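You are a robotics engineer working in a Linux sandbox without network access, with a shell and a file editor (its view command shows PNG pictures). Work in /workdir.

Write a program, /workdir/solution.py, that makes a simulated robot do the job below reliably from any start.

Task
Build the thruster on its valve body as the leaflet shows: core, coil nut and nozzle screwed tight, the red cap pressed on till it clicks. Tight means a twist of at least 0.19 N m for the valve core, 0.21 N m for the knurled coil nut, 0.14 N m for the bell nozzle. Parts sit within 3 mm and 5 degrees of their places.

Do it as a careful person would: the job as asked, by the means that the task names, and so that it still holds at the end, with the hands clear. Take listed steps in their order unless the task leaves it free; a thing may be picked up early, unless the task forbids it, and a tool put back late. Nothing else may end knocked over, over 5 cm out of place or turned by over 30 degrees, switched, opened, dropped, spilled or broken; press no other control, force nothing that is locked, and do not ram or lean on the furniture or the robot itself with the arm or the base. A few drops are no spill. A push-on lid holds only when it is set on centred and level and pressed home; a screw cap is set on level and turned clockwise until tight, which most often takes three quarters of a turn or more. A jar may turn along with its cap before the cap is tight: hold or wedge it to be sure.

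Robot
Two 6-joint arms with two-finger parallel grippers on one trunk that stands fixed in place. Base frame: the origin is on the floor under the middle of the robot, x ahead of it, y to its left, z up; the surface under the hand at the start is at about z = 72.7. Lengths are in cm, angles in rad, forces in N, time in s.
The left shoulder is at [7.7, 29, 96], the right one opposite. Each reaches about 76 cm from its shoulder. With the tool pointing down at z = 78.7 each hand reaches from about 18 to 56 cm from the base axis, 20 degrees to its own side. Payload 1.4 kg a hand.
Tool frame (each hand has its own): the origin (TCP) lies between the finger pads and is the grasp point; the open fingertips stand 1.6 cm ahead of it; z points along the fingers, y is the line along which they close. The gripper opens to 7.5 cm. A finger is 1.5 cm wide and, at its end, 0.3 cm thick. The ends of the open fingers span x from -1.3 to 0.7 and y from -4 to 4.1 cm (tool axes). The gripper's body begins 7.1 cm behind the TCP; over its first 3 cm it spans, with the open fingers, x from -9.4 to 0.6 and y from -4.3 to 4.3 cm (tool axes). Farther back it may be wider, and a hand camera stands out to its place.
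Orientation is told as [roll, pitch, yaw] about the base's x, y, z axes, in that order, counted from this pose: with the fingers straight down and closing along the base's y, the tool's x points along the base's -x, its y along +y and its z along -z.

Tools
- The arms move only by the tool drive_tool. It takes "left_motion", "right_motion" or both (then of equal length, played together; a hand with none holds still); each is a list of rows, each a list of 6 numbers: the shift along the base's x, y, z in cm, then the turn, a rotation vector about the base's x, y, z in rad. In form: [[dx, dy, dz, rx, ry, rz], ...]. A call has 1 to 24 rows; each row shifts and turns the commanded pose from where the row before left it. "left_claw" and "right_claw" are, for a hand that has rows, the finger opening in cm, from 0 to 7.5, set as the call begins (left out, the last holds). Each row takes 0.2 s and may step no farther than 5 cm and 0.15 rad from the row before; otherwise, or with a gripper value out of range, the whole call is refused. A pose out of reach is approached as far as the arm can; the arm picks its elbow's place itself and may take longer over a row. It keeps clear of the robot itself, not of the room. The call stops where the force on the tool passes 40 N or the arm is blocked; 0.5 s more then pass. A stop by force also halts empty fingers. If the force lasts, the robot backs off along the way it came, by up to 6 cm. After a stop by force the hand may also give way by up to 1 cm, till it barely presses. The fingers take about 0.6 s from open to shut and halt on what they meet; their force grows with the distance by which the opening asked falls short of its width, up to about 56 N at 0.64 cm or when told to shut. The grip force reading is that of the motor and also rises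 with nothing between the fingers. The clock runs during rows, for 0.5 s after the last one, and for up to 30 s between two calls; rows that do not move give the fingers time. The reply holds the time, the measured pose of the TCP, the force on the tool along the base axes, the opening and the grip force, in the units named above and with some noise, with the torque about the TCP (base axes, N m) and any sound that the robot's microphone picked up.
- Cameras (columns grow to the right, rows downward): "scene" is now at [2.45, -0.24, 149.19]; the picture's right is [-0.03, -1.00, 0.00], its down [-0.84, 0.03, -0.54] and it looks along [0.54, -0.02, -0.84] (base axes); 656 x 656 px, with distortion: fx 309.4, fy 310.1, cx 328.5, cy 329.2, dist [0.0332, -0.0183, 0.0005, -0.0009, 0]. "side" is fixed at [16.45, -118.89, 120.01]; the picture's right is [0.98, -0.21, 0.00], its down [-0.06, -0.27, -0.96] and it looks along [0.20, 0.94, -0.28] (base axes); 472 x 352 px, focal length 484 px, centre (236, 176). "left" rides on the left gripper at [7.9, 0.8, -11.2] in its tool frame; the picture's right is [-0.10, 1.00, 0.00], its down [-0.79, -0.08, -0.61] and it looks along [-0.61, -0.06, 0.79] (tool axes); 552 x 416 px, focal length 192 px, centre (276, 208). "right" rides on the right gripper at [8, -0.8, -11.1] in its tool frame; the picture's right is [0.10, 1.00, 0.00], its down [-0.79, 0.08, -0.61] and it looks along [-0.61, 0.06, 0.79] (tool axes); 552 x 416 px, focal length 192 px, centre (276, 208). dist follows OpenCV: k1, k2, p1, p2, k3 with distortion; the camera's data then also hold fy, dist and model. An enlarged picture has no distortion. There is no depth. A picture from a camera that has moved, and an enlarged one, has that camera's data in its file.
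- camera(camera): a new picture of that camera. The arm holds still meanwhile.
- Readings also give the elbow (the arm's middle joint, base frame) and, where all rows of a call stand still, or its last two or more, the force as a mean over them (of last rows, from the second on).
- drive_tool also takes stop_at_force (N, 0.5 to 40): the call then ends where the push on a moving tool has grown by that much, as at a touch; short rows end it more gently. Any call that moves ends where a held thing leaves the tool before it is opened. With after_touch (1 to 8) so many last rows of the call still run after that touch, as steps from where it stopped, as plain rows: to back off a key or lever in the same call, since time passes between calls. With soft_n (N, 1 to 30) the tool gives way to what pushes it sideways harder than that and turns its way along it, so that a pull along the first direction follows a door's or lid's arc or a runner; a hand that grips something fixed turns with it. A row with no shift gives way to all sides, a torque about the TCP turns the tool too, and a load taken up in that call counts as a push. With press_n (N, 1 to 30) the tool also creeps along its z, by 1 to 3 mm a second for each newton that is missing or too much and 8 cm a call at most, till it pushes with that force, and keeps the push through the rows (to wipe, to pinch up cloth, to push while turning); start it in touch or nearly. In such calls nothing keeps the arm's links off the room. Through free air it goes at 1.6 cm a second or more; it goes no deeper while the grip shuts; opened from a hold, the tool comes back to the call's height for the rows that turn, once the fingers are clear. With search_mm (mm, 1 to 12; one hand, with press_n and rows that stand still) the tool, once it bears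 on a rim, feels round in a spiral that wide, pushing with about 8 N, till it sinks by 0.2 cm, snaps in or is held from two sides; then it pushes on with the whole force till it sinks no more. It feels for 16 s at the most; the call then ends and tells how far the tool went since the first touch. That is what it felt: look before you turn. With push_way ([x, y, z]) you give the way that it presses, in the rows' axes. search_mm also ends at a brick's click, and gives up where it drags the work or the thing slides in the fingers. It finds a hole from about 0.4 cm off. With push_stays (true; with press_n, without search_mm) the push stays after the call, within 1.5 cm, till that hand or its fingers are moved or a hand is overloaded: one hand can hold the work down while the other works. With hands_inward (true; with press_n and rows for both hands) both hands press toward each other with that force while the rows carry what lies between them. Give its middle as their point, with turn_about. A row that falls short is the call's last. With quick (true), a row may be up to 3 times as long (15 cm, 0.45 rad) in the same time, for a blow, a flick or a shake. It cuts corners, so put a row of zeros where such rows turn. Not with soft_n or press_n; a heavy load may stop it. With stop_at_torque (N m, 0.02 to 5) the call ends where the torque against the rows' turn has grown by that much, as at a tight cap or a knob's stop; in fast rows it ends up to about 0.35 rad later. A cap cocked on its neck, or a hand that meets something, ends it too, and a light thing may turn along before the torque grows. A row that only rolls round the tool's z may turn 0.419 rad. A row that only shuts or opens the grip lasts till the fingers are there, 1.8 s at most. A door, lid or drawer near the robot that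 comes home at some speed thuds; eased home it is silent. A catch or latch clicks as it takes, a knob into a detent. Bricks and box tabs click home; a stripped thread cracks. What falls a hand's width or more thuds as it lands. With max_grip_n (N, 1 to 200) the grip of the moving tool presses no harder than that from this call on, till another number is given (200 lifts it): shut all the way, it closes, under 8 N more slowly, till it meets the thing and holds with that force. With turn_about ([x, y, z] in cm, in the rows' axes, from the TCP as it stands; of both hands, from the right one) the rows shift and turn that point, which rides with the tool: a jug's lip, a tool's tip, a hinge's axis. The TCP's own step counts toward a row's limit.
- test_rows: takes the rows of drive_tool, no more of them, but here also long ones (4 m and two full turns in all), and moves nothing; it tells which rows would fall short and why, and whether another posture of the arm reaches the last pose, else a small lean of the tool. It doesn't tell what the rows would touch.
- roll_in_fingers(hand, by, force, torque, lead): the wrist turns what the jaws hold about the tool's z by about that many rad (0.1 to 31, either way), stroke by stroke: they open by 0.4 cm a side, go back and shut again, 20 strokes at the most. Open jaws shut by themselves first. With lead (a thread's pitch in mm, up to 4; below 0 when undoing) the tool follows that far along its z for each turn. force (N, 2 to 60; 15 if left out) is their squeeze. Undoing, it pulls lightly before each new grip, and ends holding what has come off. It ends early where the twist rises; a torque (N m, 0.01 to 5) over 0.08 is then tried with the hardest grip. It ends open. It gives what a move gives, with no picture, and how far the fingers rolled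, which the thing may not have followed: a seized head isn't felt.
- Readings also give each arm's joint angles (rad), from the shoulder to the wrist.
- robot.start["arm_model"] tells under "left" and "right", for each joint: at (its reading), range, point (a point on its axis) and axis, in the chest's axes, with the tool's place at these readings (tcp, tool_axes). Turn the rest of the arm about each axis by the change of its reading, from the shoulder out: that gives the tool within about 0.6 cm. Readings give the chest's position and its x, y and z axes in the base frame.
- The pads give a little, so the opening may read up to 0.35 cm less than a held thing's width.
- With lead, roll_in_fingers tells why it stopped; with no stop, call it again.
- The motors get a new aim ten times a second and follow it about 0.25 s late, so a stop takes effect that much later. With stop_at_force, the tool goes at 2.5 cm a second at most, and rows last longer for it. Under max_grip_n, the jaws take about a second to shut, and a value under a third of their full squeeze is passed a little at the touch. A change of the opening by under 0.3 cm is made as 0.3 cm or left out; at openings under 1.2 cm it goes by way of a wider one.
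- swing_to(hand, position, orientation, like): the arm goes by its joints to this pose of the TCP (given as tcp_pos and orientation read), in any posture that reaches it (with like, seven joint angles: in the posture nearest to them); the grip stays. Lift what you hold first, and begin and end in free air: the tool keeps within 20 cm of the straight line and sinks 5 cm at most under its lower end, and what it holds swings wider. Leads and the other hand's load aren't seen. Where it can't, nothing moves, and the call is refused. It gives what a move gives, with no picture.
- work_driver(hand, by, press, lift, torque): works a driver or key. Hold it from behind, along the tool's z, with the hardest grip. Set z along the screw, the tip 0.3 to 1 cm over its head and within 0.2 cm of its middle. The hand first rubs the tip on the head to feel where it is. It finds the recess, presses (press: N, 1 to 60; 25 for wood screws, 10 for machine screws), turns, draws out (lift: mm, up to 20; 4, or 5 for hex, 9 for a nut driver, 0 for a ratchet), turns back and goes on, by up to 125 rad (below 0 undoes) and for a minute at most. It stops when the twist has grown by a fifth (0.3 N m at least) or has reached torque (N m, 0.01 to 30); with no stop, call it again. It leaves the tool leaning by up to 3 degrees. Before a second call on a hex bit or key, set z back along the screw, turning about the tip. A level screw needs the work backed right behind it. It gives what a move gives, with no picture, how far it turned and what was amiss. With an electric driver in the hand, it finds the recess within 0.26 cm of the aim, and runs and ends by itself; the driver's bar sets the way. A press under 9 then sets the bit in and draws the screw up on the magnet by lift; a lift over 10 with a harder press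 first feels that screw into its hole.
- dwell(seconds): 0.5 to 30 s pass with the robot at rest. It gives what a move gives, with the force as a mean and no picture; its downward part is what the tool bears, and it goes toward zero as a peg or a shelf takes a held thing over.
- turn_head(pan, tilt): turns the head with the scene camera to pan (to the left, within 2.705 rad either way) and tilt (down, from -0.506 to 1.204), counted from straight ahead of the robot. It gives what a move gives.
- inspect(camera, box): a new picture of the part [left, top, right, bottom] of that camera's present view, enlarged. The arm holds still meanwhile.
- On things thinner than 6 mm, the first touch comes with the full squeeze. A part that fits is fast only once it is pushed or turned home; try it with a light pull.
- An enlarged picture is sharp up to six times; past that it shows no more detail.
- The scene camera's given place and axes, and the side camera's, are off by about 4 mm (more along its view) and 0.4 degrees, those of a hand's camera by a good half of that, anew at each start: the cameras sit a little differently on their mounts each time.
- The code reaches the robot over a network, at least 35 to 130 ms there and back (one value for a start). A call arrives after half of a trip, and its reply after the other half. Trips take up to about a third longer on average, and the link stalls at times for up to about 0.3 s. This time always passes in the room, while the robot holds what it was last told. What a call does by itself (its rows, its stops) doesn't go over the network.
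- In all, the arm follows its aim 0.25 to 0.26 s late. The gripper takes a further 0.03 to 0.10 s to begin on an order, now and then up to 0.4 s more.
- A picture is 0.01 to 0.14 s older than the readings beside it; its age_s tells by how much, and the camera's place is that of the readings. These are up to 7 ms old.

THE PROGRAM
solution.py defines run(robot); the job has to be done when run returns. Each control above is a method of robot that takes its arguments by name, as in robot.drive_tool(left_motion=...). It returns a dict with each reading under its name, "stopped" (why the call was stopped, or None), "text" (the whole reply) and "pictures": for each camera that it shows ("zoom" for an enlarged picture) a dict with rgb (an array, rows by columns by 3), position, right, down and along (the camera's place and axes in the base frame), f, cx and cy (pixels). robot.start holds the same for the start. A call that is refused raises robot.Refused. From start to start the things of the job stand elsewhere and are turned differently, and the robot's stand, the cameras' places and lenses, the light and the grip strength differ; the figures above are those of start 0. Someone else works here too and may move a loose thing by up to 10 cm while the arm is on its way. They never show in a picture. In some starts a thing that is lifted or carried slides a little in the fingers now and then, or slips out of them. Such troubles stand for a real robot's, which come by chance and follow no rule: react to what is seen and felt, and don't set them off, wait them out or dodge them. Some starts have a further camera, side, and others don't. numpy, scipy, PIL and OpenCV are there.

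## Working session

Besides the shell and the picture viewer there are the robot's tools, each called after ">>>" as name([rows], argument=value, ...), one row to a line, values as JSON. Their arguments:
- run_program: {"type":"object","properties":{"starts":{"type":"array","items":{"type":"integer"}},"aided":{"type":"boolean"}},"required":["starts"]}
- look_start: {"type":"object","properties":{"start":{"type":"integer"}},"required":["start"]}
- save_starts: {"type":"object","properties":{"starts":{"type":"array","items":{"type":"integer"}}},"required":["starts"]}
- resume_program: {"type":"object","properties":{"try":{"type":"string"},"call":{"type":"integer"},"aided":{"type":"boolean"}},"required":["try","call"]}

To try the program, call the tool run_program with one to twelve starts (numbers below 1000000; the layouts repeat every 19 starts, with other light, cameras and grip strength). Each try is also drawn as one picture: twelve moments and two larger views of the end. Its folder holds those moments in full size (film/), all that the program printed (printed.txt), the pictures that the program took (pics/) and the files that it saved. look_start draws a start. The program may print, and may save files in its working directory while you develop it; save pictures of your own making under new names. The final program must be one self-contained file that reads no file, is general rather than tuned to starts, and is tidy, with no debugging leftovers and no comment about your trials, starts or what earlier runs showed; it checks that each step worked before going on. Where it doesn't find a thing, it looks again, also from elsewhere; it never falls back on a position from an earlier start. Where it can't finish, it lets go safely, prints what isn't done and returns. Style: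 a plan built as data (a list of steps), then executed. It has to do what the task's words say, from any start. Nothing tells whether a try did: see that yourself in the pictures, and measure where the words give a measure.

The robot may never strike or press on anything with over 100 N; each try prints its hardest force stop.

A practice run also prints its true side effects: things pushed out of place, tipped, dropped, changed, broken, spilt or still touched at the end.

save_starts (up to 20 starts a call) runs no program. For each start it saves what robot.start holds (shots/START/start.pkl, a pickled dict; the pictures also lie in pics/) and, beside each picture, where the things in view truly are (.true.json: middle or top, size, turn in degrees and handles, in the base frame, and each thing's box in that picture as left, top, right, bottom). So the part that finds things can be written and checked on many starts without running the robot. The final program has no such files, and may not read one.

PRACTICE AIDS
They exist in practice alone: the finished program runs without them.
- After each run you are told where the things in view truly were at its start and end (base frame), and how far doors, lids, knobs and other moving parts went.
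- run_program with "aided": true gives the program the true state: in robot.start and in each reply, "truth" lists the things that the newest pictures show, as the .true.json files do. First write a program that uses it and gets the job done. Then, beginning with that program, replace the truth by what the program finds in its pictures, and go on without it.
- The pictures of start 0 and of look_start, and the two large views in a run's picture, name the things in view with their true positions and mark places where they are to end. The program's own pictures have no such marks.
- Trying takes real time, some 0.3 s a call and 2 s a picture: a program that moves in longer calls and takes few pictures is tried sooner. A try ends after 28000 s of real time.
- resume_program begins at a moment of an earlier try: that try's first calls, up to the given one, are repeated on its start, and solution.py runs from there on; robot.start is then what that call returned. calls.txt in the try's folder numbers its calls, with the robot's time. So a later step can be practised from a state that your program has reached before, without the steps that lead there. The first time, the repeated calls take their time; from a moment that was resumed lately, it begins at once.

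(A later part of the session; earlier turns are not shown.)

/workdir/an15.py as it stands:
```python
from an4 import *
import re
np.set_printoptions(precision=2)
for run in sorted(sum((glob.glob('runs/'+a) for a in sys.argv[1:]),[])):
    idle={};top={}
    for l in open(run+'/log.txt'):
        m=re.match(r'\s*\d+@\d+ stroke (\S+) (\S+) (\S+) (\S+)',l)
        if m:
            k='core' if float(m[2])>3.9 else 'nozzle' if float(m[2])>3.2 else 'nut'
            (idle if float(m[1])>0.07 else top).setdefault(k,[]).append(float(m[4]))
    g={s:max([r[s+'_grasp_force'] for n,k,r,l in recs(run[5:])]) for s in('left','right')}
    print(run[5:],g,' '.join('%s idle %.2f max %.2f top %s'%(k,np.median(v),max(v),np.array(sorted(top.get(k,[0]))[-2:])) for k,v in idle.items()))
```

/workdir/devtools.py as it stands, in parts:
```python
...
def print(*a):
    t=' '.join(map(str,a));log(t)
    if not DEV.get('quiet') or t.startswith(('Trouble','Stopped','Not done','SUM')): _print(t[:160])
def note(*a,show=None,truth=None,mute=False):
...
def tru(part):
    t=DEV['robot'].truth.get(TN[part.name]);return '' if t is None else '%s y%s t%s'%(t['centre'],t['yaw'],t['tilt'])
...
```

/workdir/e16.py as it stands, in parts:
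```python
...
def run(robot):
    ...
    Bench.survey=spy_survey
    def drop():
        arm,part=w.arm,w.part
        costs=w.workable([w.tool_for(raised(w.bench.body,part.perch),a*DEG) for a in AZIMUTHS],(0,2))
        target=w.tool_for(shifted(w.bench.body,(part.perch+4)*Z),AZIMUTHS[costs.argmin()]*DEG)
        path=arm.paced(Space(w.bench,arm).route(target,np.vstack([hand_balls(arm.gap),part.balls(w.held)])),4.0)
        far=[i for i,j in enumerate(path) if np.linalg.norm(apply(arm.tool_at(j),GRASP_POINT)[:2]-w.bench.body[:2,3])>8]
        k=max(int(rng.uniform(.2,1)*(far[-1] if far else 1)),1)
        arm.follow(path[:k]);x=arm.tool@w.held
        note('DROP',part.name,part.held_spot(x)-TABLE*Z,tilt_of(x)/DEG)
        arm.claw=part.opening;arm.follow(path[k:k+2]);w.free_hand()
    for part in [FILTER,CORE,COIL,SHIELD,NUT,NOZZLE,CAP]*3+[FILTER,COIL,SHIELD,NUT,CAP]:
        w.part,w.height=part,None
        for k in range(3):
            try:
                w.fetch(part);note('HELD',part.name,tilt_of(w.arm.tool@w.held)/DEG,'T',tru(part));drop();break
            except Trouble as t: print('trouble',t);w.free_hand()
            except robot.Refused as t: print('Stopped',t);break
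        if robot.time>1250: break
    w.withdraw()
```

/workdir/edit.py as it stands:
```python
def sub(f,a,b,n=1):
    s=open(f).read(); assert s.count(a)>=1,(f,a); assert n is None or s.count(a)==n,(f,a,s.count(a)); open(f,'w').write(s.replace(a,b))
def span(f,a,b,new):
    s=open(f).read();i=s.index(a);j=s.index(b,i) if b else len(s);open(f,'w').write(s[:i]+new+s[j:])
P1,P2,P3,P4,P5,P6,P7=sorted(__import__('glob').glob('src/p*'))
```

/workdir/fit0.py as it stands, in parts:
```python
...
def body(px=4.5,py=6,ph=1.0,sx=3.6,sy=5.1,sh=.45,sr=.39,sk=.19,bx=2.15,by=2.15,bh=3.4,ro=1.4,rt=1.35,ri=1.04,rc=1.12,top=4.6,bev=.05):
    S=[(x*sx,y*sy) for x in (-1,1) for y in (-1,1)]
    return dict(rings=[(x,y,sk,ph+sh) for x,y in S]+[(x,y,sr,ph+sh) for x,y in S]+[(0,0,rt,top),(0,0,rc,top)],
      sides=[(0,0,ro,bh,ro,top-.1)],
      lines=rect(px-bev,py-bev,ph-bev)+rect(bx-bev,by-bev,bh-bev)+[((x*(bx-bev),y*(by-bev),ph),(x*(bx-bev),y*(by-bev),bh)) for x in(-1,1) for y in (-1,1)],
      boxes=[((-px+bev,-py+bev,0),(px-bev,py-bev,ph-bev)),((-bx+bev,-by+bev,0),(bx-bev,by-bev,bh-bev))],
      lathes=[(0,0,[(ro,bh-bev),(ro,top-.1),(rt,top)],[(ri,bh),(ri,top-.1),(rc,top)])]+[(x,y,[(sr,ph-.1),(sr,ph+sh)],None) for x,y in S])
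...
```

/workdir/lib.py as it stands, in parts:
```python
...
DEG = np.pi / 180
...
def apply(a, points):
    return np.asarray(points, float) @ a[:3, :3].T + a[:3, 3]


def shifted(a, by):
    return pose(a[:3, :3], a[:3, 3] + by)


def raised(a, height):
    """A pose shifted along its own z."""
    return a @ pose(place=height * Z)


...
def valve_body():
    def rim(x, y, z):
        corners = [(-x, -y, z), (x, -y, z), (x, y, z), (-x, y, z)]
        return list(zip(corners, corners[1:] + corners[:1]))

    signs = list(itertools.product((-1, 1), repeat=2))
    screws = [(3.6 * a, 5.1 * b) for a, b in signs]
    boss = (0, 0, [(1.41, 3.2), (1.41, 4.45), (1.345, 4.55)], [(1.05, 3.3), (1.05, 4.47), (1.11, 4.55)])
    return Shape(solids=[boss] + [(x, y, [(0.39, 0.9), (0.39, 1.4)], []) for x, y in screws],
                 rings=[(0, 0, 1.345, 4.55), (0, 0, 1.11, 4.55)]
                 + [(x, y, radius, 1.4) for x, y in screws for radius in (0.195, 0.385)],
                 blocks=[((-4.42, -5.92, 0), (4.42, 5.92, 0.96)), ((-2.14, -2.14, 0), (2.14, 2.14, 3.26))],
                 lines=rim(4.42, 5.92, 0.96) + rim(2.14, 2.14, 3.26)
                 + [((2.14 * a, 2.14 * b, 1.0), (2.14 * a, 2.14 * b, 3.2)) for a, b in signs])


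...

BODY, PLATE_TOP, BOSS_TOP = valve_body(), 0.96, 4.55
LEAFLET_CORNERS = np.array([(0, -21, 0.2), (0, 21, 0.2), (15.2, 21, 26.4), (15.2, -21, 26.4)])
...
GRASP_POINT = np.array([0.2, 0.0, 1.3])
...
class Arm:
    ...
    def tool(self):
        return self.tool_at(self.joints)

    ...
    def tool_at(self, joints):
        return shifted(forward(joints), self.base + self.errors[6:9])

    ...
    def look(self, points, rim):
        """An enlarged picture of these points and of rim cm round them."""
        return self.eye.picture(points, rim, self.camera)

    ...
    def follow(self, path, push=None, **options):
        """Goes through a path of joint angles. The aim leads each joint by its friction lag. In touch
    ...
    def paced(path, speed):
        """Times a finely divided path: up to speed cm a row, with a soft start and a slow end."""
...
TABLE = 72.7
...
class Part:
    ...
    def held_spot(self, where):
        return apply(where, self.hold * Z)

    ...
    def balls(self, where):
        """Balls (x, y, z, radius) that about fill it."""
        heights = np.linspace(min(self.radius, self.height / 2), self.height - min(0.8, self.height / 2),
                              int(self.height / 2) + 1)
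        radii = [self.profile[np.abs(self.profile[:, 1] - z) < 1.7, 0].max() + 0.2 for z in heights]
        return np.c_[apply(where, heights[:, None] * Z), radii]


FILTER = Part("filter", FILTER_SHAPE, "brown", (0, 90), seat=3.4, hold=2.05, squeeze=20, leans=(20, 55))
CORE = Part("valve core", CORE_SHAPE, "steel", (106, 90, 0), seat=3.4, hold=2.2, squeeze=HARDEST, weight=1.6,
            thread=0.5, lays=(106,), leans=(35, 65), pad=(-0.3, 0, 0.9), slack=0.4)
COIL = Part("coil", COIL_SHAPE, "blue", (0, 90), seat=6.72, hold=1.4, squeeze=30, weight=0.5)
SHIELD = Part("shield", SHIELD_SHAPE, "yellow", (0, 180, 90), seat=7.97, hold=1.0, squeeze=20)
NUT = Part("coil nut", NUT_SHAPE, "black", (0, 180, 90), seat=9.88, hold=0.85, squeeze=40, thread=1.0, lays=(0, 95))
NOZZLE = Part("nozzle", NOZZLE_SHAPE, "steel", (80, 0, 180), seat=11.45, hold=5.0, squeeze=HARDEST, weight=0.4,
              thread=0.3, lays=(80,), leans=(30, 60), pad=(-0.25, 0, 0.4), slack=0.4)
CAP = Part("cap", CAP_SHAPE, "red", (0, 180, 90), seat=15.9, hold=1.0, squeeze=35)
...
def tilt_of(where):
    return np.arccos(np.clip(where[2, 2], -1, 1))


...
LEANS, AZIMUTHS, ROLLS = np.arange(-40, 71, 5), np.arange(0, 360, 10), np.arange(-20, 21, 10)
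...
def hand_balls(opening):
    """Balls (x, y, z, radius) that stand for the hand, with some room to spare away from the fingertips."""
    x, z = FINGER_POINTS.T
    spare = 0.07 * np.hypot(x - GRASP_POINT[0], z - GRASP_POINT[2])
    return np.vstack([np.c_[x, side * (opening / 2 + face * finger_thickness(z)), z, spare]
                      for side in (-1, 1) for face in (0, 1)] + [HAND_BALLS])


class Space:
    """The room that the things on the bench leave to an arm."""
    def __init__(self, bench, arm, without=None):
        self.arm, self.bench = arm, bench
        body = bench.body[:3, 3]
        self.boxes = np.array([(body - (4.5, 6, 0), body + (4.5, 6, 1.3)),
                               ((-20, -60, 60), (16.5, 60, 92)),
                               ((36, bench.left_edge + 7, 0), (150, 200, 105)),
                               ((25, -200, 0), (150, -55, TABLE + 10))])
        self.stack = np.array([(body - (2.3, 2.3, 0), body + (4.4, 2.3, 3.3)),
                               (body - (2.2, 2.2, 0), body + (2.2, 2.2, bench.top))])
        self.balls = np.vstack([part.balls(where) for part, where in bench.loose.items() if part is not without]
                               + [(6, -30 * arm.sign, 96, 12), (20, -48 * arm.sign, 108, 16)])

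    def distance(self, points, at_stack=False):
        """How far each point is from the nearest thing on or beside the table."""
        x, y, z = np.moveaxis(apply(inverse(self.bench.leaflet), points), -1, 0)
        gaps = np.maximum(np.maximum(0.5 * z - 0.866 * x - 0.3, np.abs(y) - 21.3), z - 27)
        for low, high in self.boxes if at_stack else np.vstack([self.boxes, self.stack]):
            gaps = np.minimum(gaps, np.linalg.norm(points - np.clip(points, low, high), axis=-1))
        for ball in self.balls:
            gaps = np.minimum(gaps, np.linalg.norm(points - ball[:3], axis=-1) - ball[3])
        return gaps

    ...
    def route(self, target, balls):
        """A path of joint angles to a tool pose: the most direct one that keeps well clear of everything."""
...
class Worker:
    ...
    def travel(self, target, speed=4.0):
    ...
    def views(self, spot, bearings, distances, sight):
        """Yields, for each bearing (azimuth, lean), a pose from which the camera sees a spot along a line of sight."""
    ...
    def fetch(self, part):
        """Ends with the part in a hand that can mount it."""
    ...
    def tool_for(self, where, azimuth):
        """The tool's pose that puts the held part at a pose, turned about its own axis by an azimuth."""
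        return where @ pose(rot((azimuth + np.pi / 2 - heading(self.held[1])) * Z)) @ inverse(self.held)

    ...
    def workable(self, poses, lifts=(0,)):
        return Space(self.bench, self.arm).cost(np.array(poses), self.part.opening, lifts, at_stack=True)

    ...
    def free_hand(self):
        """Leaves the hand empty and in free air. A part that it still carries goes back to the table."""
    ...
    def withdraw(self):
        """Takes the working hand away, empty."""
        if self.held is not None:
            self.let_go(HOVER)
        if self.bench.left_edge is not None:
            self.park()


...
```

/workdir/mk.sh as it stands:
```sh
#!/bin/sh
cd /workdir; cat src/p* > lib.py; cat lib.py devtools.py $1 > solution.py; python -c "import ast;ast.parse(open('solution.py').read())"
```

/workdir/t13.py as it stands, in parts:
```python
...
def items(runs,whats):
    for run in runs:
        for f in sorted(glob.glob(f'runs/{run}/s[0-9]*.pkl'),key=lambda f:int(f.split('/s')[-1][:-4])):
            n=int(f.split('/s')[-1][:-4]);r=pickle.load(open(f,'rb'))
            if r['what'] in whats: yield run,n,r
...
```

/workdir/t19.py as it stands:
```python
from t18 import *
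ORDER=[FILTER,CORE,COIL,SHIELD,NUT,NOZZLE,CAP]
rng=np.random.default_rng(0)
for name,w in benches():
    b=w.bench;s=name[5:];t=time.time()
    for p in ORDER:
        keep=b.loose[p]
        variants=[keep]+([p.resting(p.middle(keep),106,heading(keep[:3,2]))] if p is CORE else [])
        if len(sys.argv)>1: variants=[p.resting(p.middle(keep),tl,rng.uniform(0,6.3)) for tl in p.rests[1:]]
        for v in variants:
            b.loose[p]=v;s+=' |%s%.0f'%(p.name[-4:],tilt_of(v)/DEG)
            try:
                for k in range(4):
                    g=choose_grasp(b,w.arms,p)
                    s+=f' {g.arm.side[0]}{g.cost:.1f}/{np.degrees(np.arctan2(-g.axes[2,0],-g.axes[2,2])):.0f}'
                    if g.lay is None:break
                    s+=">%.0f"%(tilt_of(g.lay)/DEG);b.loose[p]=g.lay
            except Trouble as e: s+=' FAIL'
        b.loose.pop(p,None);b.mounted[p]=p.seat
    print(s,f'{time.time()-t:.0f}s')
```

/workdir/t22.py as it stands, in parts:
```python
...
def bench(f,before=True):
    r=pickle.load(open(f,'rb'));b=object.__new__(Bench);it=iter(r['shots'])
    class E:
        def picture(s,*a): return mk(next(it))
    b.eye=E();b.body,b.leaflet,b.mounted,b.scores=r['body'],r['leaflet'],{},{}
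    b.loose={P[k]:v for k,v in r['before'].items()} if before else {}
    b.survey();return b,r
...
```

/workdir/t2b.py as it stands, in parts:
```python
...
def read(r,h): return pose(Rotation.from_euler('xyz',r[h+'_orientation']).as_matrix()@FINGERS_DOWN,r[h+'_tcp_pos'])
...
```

```bash
cd /workdir; export OMP_NUM_THREADS=1 OPENBLAS_NUM_THREADS=1; for n in 103 105 107 110; do echo == $n; grep -v "^  " runs/041_start$n/log.txt | grep -v "calib\|fingers\|stack \|mounted\|stroke \|STATE\|press\|wriggle" | grep -B3 -A3 "Trouble\|STOP" | cut -c1-140 | head -60; grep "STOP\|SOUND" runs/041_start$n/log.txt | cut -c1-70; done; grep DONE runs/041_start110/log.txt; python an15.py '041*'
```

```text
== 103
38@74 hover 0.89 [-0.22 0.15 -0.20] 0.89 <19>
45@81 hold 1.88 [0.53 0.81 0.81] [0.20 -0.00 1.54] 0.60 <20>
45@81 offer 340.00 0.11
Trouble: the arm was stopped on its way: stopped in row 13 (left hand): the held thing left the tool; the commanded pose is now the measured
50@90 survey [0.75 0.69 0.73 0.34 0.79 0.50 0.61]
Trouble: neither hand can get at the filter
59@111 survey [0.75 0.68 0.73 0.38 0.79 0.51 0.61]
Trouble: neither hand can get at the filter
68@129 survey [0.74 0.69 0.74 0.36 0.79 0.51 0.61]
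Trouble: neither hand can get at the filter
77@149 survey [0.74 0.69 0.74 0.38 0.80 0.51 0.61]
Trouble: neither hand can get at the filter
86@167 survey [0.74 0.69 0.74 0.34 0.79 0.50 0.61]
Trouble: neither hand can get at the filter
95@186 survey [0.75 0.68 0.74 0.35 0.79 0.51 0.61]
Trouble: neither hand can get at the filter
104@204 survey [0.74 0.68 0.73 0.39 0.79 0.50 0.61]
Trouble: neither hand can get at the filter
113@224 survey [0.75 0.68 0.73 0.35 0.79 0.51 0.62]
Trouble: neither hand can get at the filter
122@243 survey [0.74 0.68 0.73 0.38 0.79 0.51 0.61]
Trouble: neither hand can get at the filter
131@262 survey [0.74 0.68 0.73 0.38 0.79 0.50 0.62]
Trouble: neither hand can get at the filter
140@281 survey [0.74 0.68 0.74 0.35 0.79 0.51 0.62]
Trouble: neither hand can get at the filter
Stopped: no attempt has worked
Not done: set the filter into the valve body
Not done: screw the valve core tight
   STOP 46 stopped in row 13 (left hand): the held thing left the tool
== 105
210@360 hover 0.84 [-0.38 0.28 -0.15] 0.83 <61>
216@366 hold 3.88 [0.74 0.74 0.75] [0.15 0.01 1.24] 0.31 <62>
216@366 offer 340.00 0.10
Trouble: the arm was stopped on its way: stopped in row 6 (left hand): the held thing left the tool; the commanded pose is now the measured 
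221@373 survey [0.74 0.74 0.86 0.90 0.64]
221@373 grasp coil left 0.77  False
223@377 hover 0.84 [-0.43 0.28 -0.16] 0.81 <63>
--
258@413 survey [0.75 0.86 0.89 0.64]
258@413 grasp shield left 0.85  False
261@420 hover 0.79 [-0.36 -0.43 0.13] 0.55 <72>
Trouble: the shield is not in the hand
272@437 survey [0.74 0.87 0.90 0.64]
272@437 grasp shield left 0.85  False
275@444 hover 0.80 [-0.32 -0.43 0.17] 0.55 <73>
   STOP 217 stopped in row 6 (left hand): the held thing left the tool
   SOUND 630 snap
== 107
191@331 hover 0.77 [0.16 0.29 -0.10] 0.78 <57>
197@337 hold 3.98 [0.25 0.40 0.45] [0.01 0.02 2.10] 23.23 <58>
197@337 offer 0.00 0.17
Trouble: the arm was stopped on its way: stopped in row 1 (left hand): the held thing left the tool; the commanded pose is now the measured 
205@349 survey [0.72 0.67 0.79 0.72 0.62]
205@349 grasp coil left 0.53  False
207@354 hover 0.82 [0.21 0.20 -0.11] 0.66 <59>
   STOP 198 stopped in row 1 (left hand): the held thing left the tool
   SOUND 599 snap
== 110
38@76 hover 0.88 [-0.06 0.12 -0.21] 0.89 <19>
44@83 hold 1.89 [0.82 0.82 0.83] [0.25 0.00 1.11] 0.52 <20>
44@83 offer 330.00 0.14
Trouble: the arm was stopped on its way: stopped in row 7 (left hand): the held thing left the tool; the commanded pose is now the measured 
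49@92 survey [0.74 0.72 0.83 0.68 0.86 0.54 0.56]
49@92 grasp coil left 21.18 via False
51@104 hover 0.82 [-0.04 0.08 -0.24] 0.75 <21>
57@110 hold 3.96 [0.82 0.82 0.82] [0.08 0.01 1.18] 0.22 <22>
Trouble: the arm was stopped on its way: stopped in row 4 (left hand): the held thing left the tool; the commanded pose is now the measured 
62@119 survey [0.74 0.72 0.83 0.64 0.85 0.54 0.55]
62@119 grasp coil left 17.65 via False
64@131 hover 0.79 [0.02 0.09 -0.25] 0.73 <23>
--
78@154 grasp filter left 11.94 via False
80@164 hover 0.85 [-0.08 0.49 -0.12] 0.85 <25>
88@174 hold 1.89 [0.75 0.79 0.76] [0.20 -0.01 1.29] 0.43 <26>
Trouble: the arm was stopped on its way: stopped in row 8 (left hand): the held thing left the tool; the commanded pose is now the measured 
93@181 survey [0.74 0.75 0.83 0.77 0.85 0.58 0.56]
93@181 grasp filter left 12.72 via False
95@187 hover 0.84 [-0.22 0.01 -0.23] 0.84 <27>
--
110@209 hover 0.73 [-0.51 -0.08 -0.10] 0.73 <29>
115@215 hold 1.89 [0.76 0.76 0.76] [0.18 -0.00 1.18] 0.65 <30>
115@215 offer 330.00 0.15
Trouble: the arm was stopped on its way: stopped in row 15 (left hand): the held thing left the tool; the commanded pose is now the measured
120@224 survey [0.74 0.75 0.83 0.57 0.85 0.56 0.58]
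120@224 grasp filter left 18.86 via False
122@230 hover 0.82 [-0.36 -0.03 -0.08] 0.82 <31>
   STOP 45 stopped in row 7 (left hand): the held thing left the tool;
   STOP 58 stopped in row 4 (left hand): the held thing left the tool;
   SOUND 89 thud
   STOP 89 stopped in row 8 (left hand): the held thing left the tool;
   STOP 116 stopped in row 15 (left hand): the held thing left the too
   SOUND 720 snap
163@278 DONE filter T [57.0, 8.9, 77.4] y71.0 t179
326@591 DONE valve core T [39.2, 9.2, 74.3] y-10.0 t106
367@640 DONE coil T [32.2, -8.7, 74.1] y-114.0 t0
402@680 DONE shield T [45.2, -3.7, 73.6] y-88.0 t0
565@1014 DONE coil nut T [50.6, 18.8, 73.4] y138.0 t0
695@1245 DONE nozzle T [32.7, -0.7, 74.3] y77.0 t80
725@1280 DONE cap T [52.6, 47.9, 73.5] y-83.0 t0
041_start100 {'left': 52.9, 'right': 52.3} core idle 0.08 max 0.12 top [0.35 0.57] nut idle 0.07 max 0.10 top [0.38 0.66] nozzle idle 0.06 max 0.09 top [0.31 0.53]
041_start101 {'left': 54.0, 'right': 54.9} core idle 0.09 max 0.10 top [0.57 0.60] nut idle 0.06 max 0.09 top [0.45 0.51] nozzle idle 0.06 max 0.58 top [0.34]
041_start102 {'left': 57.7, 'right': 57.5} core idle 0.09 max 0.13 top [0.35 0.79] nut idle 0.06 max 0.10 top [0.62 0.75] nozzle idle 0.08 max 0.09 top [0.31 0.62]
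041_start103 {'left': 36.1, 'right': 0.2} 
041_start104 {'left': 57.8, 'right': 57.1} core idle 0.08 max 0.12 top [0.36 0.44] nut idle 0.06 max 0.10 top [0.58 0.64] nozzle idle 0.06 max 0.10 top [0.33 0.53]
041_start105 {'left': 53.8, 'right': 53.0} core idle 0.09 max 0.11 top [0.50 0.63] nut idle 0.07 max 0.11 top [0.60 0.70] nozzle idle 0.08 max 0.13 top [0.69 0.71]
041_start106 {'left': 60.9, 'right': 60.9} core idle 0.08 max 0.12 top [0.34 0.68] nut idle 0.08 max 0.11 top [0.48 0.60] nozzle idle 0.07 max 0.10 top [0.91 1.21]
041_start107 {'left': 53.8, 'right': 53.3} core idle 0.07 max 0.09 top [0.35 0.58] nut idle 0.07 max 0.11 top [0.47 0.54] nozzle idle 0.06 max 0.11 top [0.41 0.49]
041_start108 {'left': 52.6, 'right': 52.6} core idle 0.08 max 0.13 top [0.45 0.74] nut idle 0.07 max 0.12 top [0.49 0.72] nozzle idle 0.08 max 0.12 top [0.29 0.52]
041_start109 {'left': 35.2, 'right': 59.8} core idle 0.08 max 0.10 top [0.35 1.05] nut idle 0.05 max 0.09 top [0.52 0.82] nozzle idle 0.07 max 0.11 top [0.29 1.08]
041_start110 {'left': 51.9, 'right': 51.4} core idle 0.09 max 0.13 top [0.85 1.01] nut idle 0.08 max 0.11 top [0.36 0.67] nozzle idle 0.07 max 0.10 top [0.57 0.73]
041_start111 {'left': 57.2, 'right': 57.9} core idle 0.07 max 0.11 top [0.34 0.53] nut idle 0.07 max 0.10 top [0.36 0.37] nozzle idle 0.07 max 0.10 top [0.32 0.97]
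```

View /workdir/runs/041_start110/film.png

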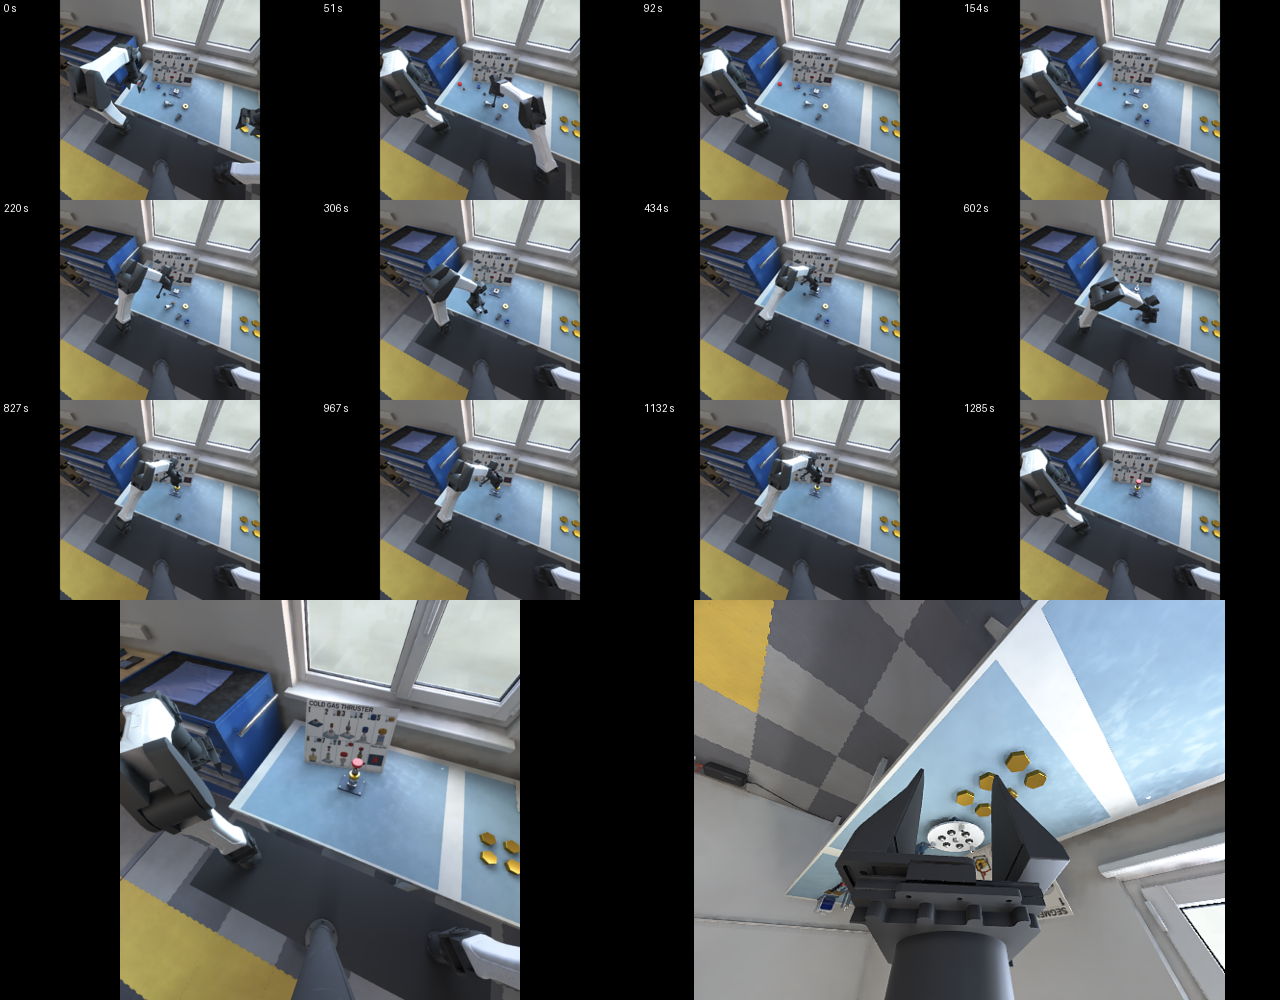

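```bash
cd /workdir
cp -r src src_ctx8a; cat > /tmp/ed.py <<'E'
from edit import *
span(P5,'        self.boxes = np.array([(body','    def distance(','''        girth = max([1.45] + [part.radius for part in bench.mounted])
        self.boxes = np.array([(body - (4.5, 6, 0), body + (4.5, 6, PLATE_TOP - 0.4)),
                               ((-20, -60, 60), (16.5, 60, 92)),
                               ((36, bench.left_edge + 7, 0), (150, 200, 105)),
                               ((25, -200, 0), (150, -55, TABLE + 10))])
        self.stack = body + np.array([((-2.2, -2.2, 0), (2.2, 2.2, 3.3)), ((0, -0.8, 0), (4.4, 0.8, 3.0)),
                                      ((-girth, -girth, 0), (girth, girth, bench.top))])
        self.balls = np.vstack([part.balls(where) for part, where in bench.loose.items() if part is not without]
                               + [(*apply(bench.body, (x, y, 0.8)), 0.4) for x, y in SCREWS]
                               + [(6, -30 * arm.sign, 96, 12), (20, -48 * arm.sign, 108, 16)])

''')
sub(P2,'''    signs = list(itertools.product((-1, 1), repeat=2))
    screws = [(3.6 * a, 5.1 * b) for a, b in signs]
''','')
sub(P2,'for x, y in screws','for x, y in SCREWS',2)
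sub(P2,'''+ [((2.14 * a, 2.14 * b, 1.0), (2.14 * a, 2.14 * b, 3.2)) for a, b in signs])''','''+ [((x, y, 1.0), (x, y, 3.2)) for x, y in itertools.product((-2.14, 2.14), repeat=2)])''')
sub(P2,'BODY, PLATE_TOP, BOSS_TOP =','SCREWS = list(itertools.product((-3.6, 3.6), (-5.1, 5.1)))\nBODY, PLATE_TOP, BOSS_TOP =')
E
PYTHONPATH=$PYTHONPATH:. python /tmp/ed.py; python - <<'E'
s=open('e16.py').read()
a=s.index('    def drop():');b=s.index('    for part in [FILTER')
s=s[:a]+'''    ORDER=[FILTER,CORE,COIL,SHIELD,NUT,NOZZLE,CAP]
    def drop():
        arm,part,b=w.arm,w.part,w.bench
        b.mounted={p:p.seat for p in ORDER[:ORDER.index(part)]}
        costs=w.workable([w.tool_for(raised(b.body,part.perch),a*DEG) for a in AZIMUTHS],(0,2))
        target=w.tool_for(shifted(b.body,(b.top+2.4)*Z),AZIMUTHS[costs.argmin()]*DEG)
        path=arm.paced(Space(b,arm).route(target,np.vstack([hand_balls(arm.gap),part.balls(w.held)])),4.0)
        b.mounted={}
        dist=np.array([np.linalg.norm(apply(arm.tool_at(j),GRASP_POINT)[:2]-b.body[:2,3]) for j in path])
        k=int(np.argmin(np.abs(dist-rng.uniform(1.5,8))))+1
        arm.follow(path[:k]);x=arm.tool@w.held
        note('DROP',part.name,part.held_spot(x)-b.body[:3,3],tilt_of(x)/DEG,'row',k,len(path),(dist<8).mean())
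        arm.claw=part.opening;arm.follow(np.vstack([path[k:k+2],path[min(k+1,len(path)-1)][None]]));w.free_hand()
        mid=apply(b.body,2*Z)
        for view in list(w.views(mid,((0,.3),(0,.5)),range(27,40,3),(-.18,0,1)))[:1]:
            w.travel(view);pic=arm.look(mid,11);note('PLATE',part.name,tru(part),show=(pic,BODY,b.body))
    def attempt(part):
        for k in range(2):
            w.part,w.height=part,None
            try:
                w.fetch(part);note('HELD',part.name,tilt_of(w.arm.tool@w.held)/DEG,'T',tru(part));drop();return True
            except Trouble as t: print('trouble',t);w.height=None;w.free_hand()
            except robot.Refused as t: print('Stopped',t)
    queue=[ORDER[i] for i in rng.permutation(7)]
    while queue and robot.time<1250:
        part=queue.pop(0)
        if attempt(part) and attempt(part): queue.append(part)
        else: note('STUCK',part.name,tru(part))
    w.withdraw()
'''
open('e20.py','w').write(s)
E
./mk.sh e20.py; export OMP_NUM_THREADS=1 OPENBLAS_NUM_THREADS=1; python t19.py | cut -c1-200
```

```text
19 |lter0 r0.4/40 |core90 r10.6/35>106 l3.9/-40 |core106 r10.5/25>106 l3.9/-40 |coil1 l0.9/45 |ield1 r0.9/40 | nut0 r1.1/40 |zzle80 r8.0/-0>80 r0.9/-30 |cap1 l1.9/50 3s
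20 |lter0 r0.4/40 |core90 r1.2/-35 |core106 r4.0/-40 |coil1 l0.6/45 |ield0 r0.9/40 | nut0 r1.1/40 |zzle79 l4.1/-35 |cap2 r1.0/40 0s
21 |lter0 l0.3/40 |core91 r10.5/-10>106 r3.9/-40 |core106 r10.5/-5>106 r3.9/-40 |coil1 l0.6/40 |ield1 l0.9/40 | nut0 l1.1/40 |zzle80 l7.9/-0>80 l0.9/-30 |cap1 l0.9/40 2s
22 |lter0 l0.3/40 |core89 r1.4/-35 |core106 r9.6/-40 |coil1 l0.6/40 |ield1 l1.5/45 | nut0 l1.1/40 |zzle80 r8.1/45>80 l0.9/-30 |cap0 l1.0/40 1s
23 |lter0 l0.4/40 |core91 l1.4/-35 |core106 l4.1/-40 |coil0 l0.5/40 |ield0 l1.2/45 | nut0 r2.5/50 |zzle79 l8.3/-0>80 l0.9/-30 |cap1 l1.0/40 1s
24 |lter0 r0.4/40 |core91 r1.2/-35 |core106 r3.9/-40 |coil1 l0.5/40 |ield0 r1.0/40 | nut0 l1.1/40 |zzle80 r8.1/45>80 l0.9/-30 |cap1 l1.0/40 1s
25 |lter0 r0.5/40 |core91 r10.7/-20>106 r4.1/-40 |core106 r10.9/-20>106 r4.1/-40 |coil0 r0.5/40 |ield1 l0.9/40 | nut0 r1.1/40 |zzle79 l0.9/-30 |cap1 l1.0/40 1s
26 |lter0 l0.4/40 |core89 l3.4/-25 |core106 l10.5/-0>106 l3.9/-40 |coil0 l0.7/40 |ield0 l0.8/40 | nut0 r1.2/45 |zzle81 r8.1/45>80 l0.9/-30 |cap1 l0.9/40 2s
27 |lter0 l0.4/40 |core90 r10.7/20>106 r3.9/-40 |core106 r10.6/30>106 l3.9/-40 |coil1 l0.5/40 |ield1 l0.9/40 | nut0 r1.3/45 |zzle80 l7.9/-0>80 l0.8/-30 |cap1 l0.9/40 2s
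28 |lter0 l0.4/40 |core91 r10.7/35>106 l3.9/-40 |core106 r10.6/45>106 l3.9/-40 |coil1 l0.7/40 |ield0 l0.9/40 | nut0 l1.2/45 |zzle80 l7.9/-0>80 l0.9/-30 |cap2 l1.0/40 2s
```

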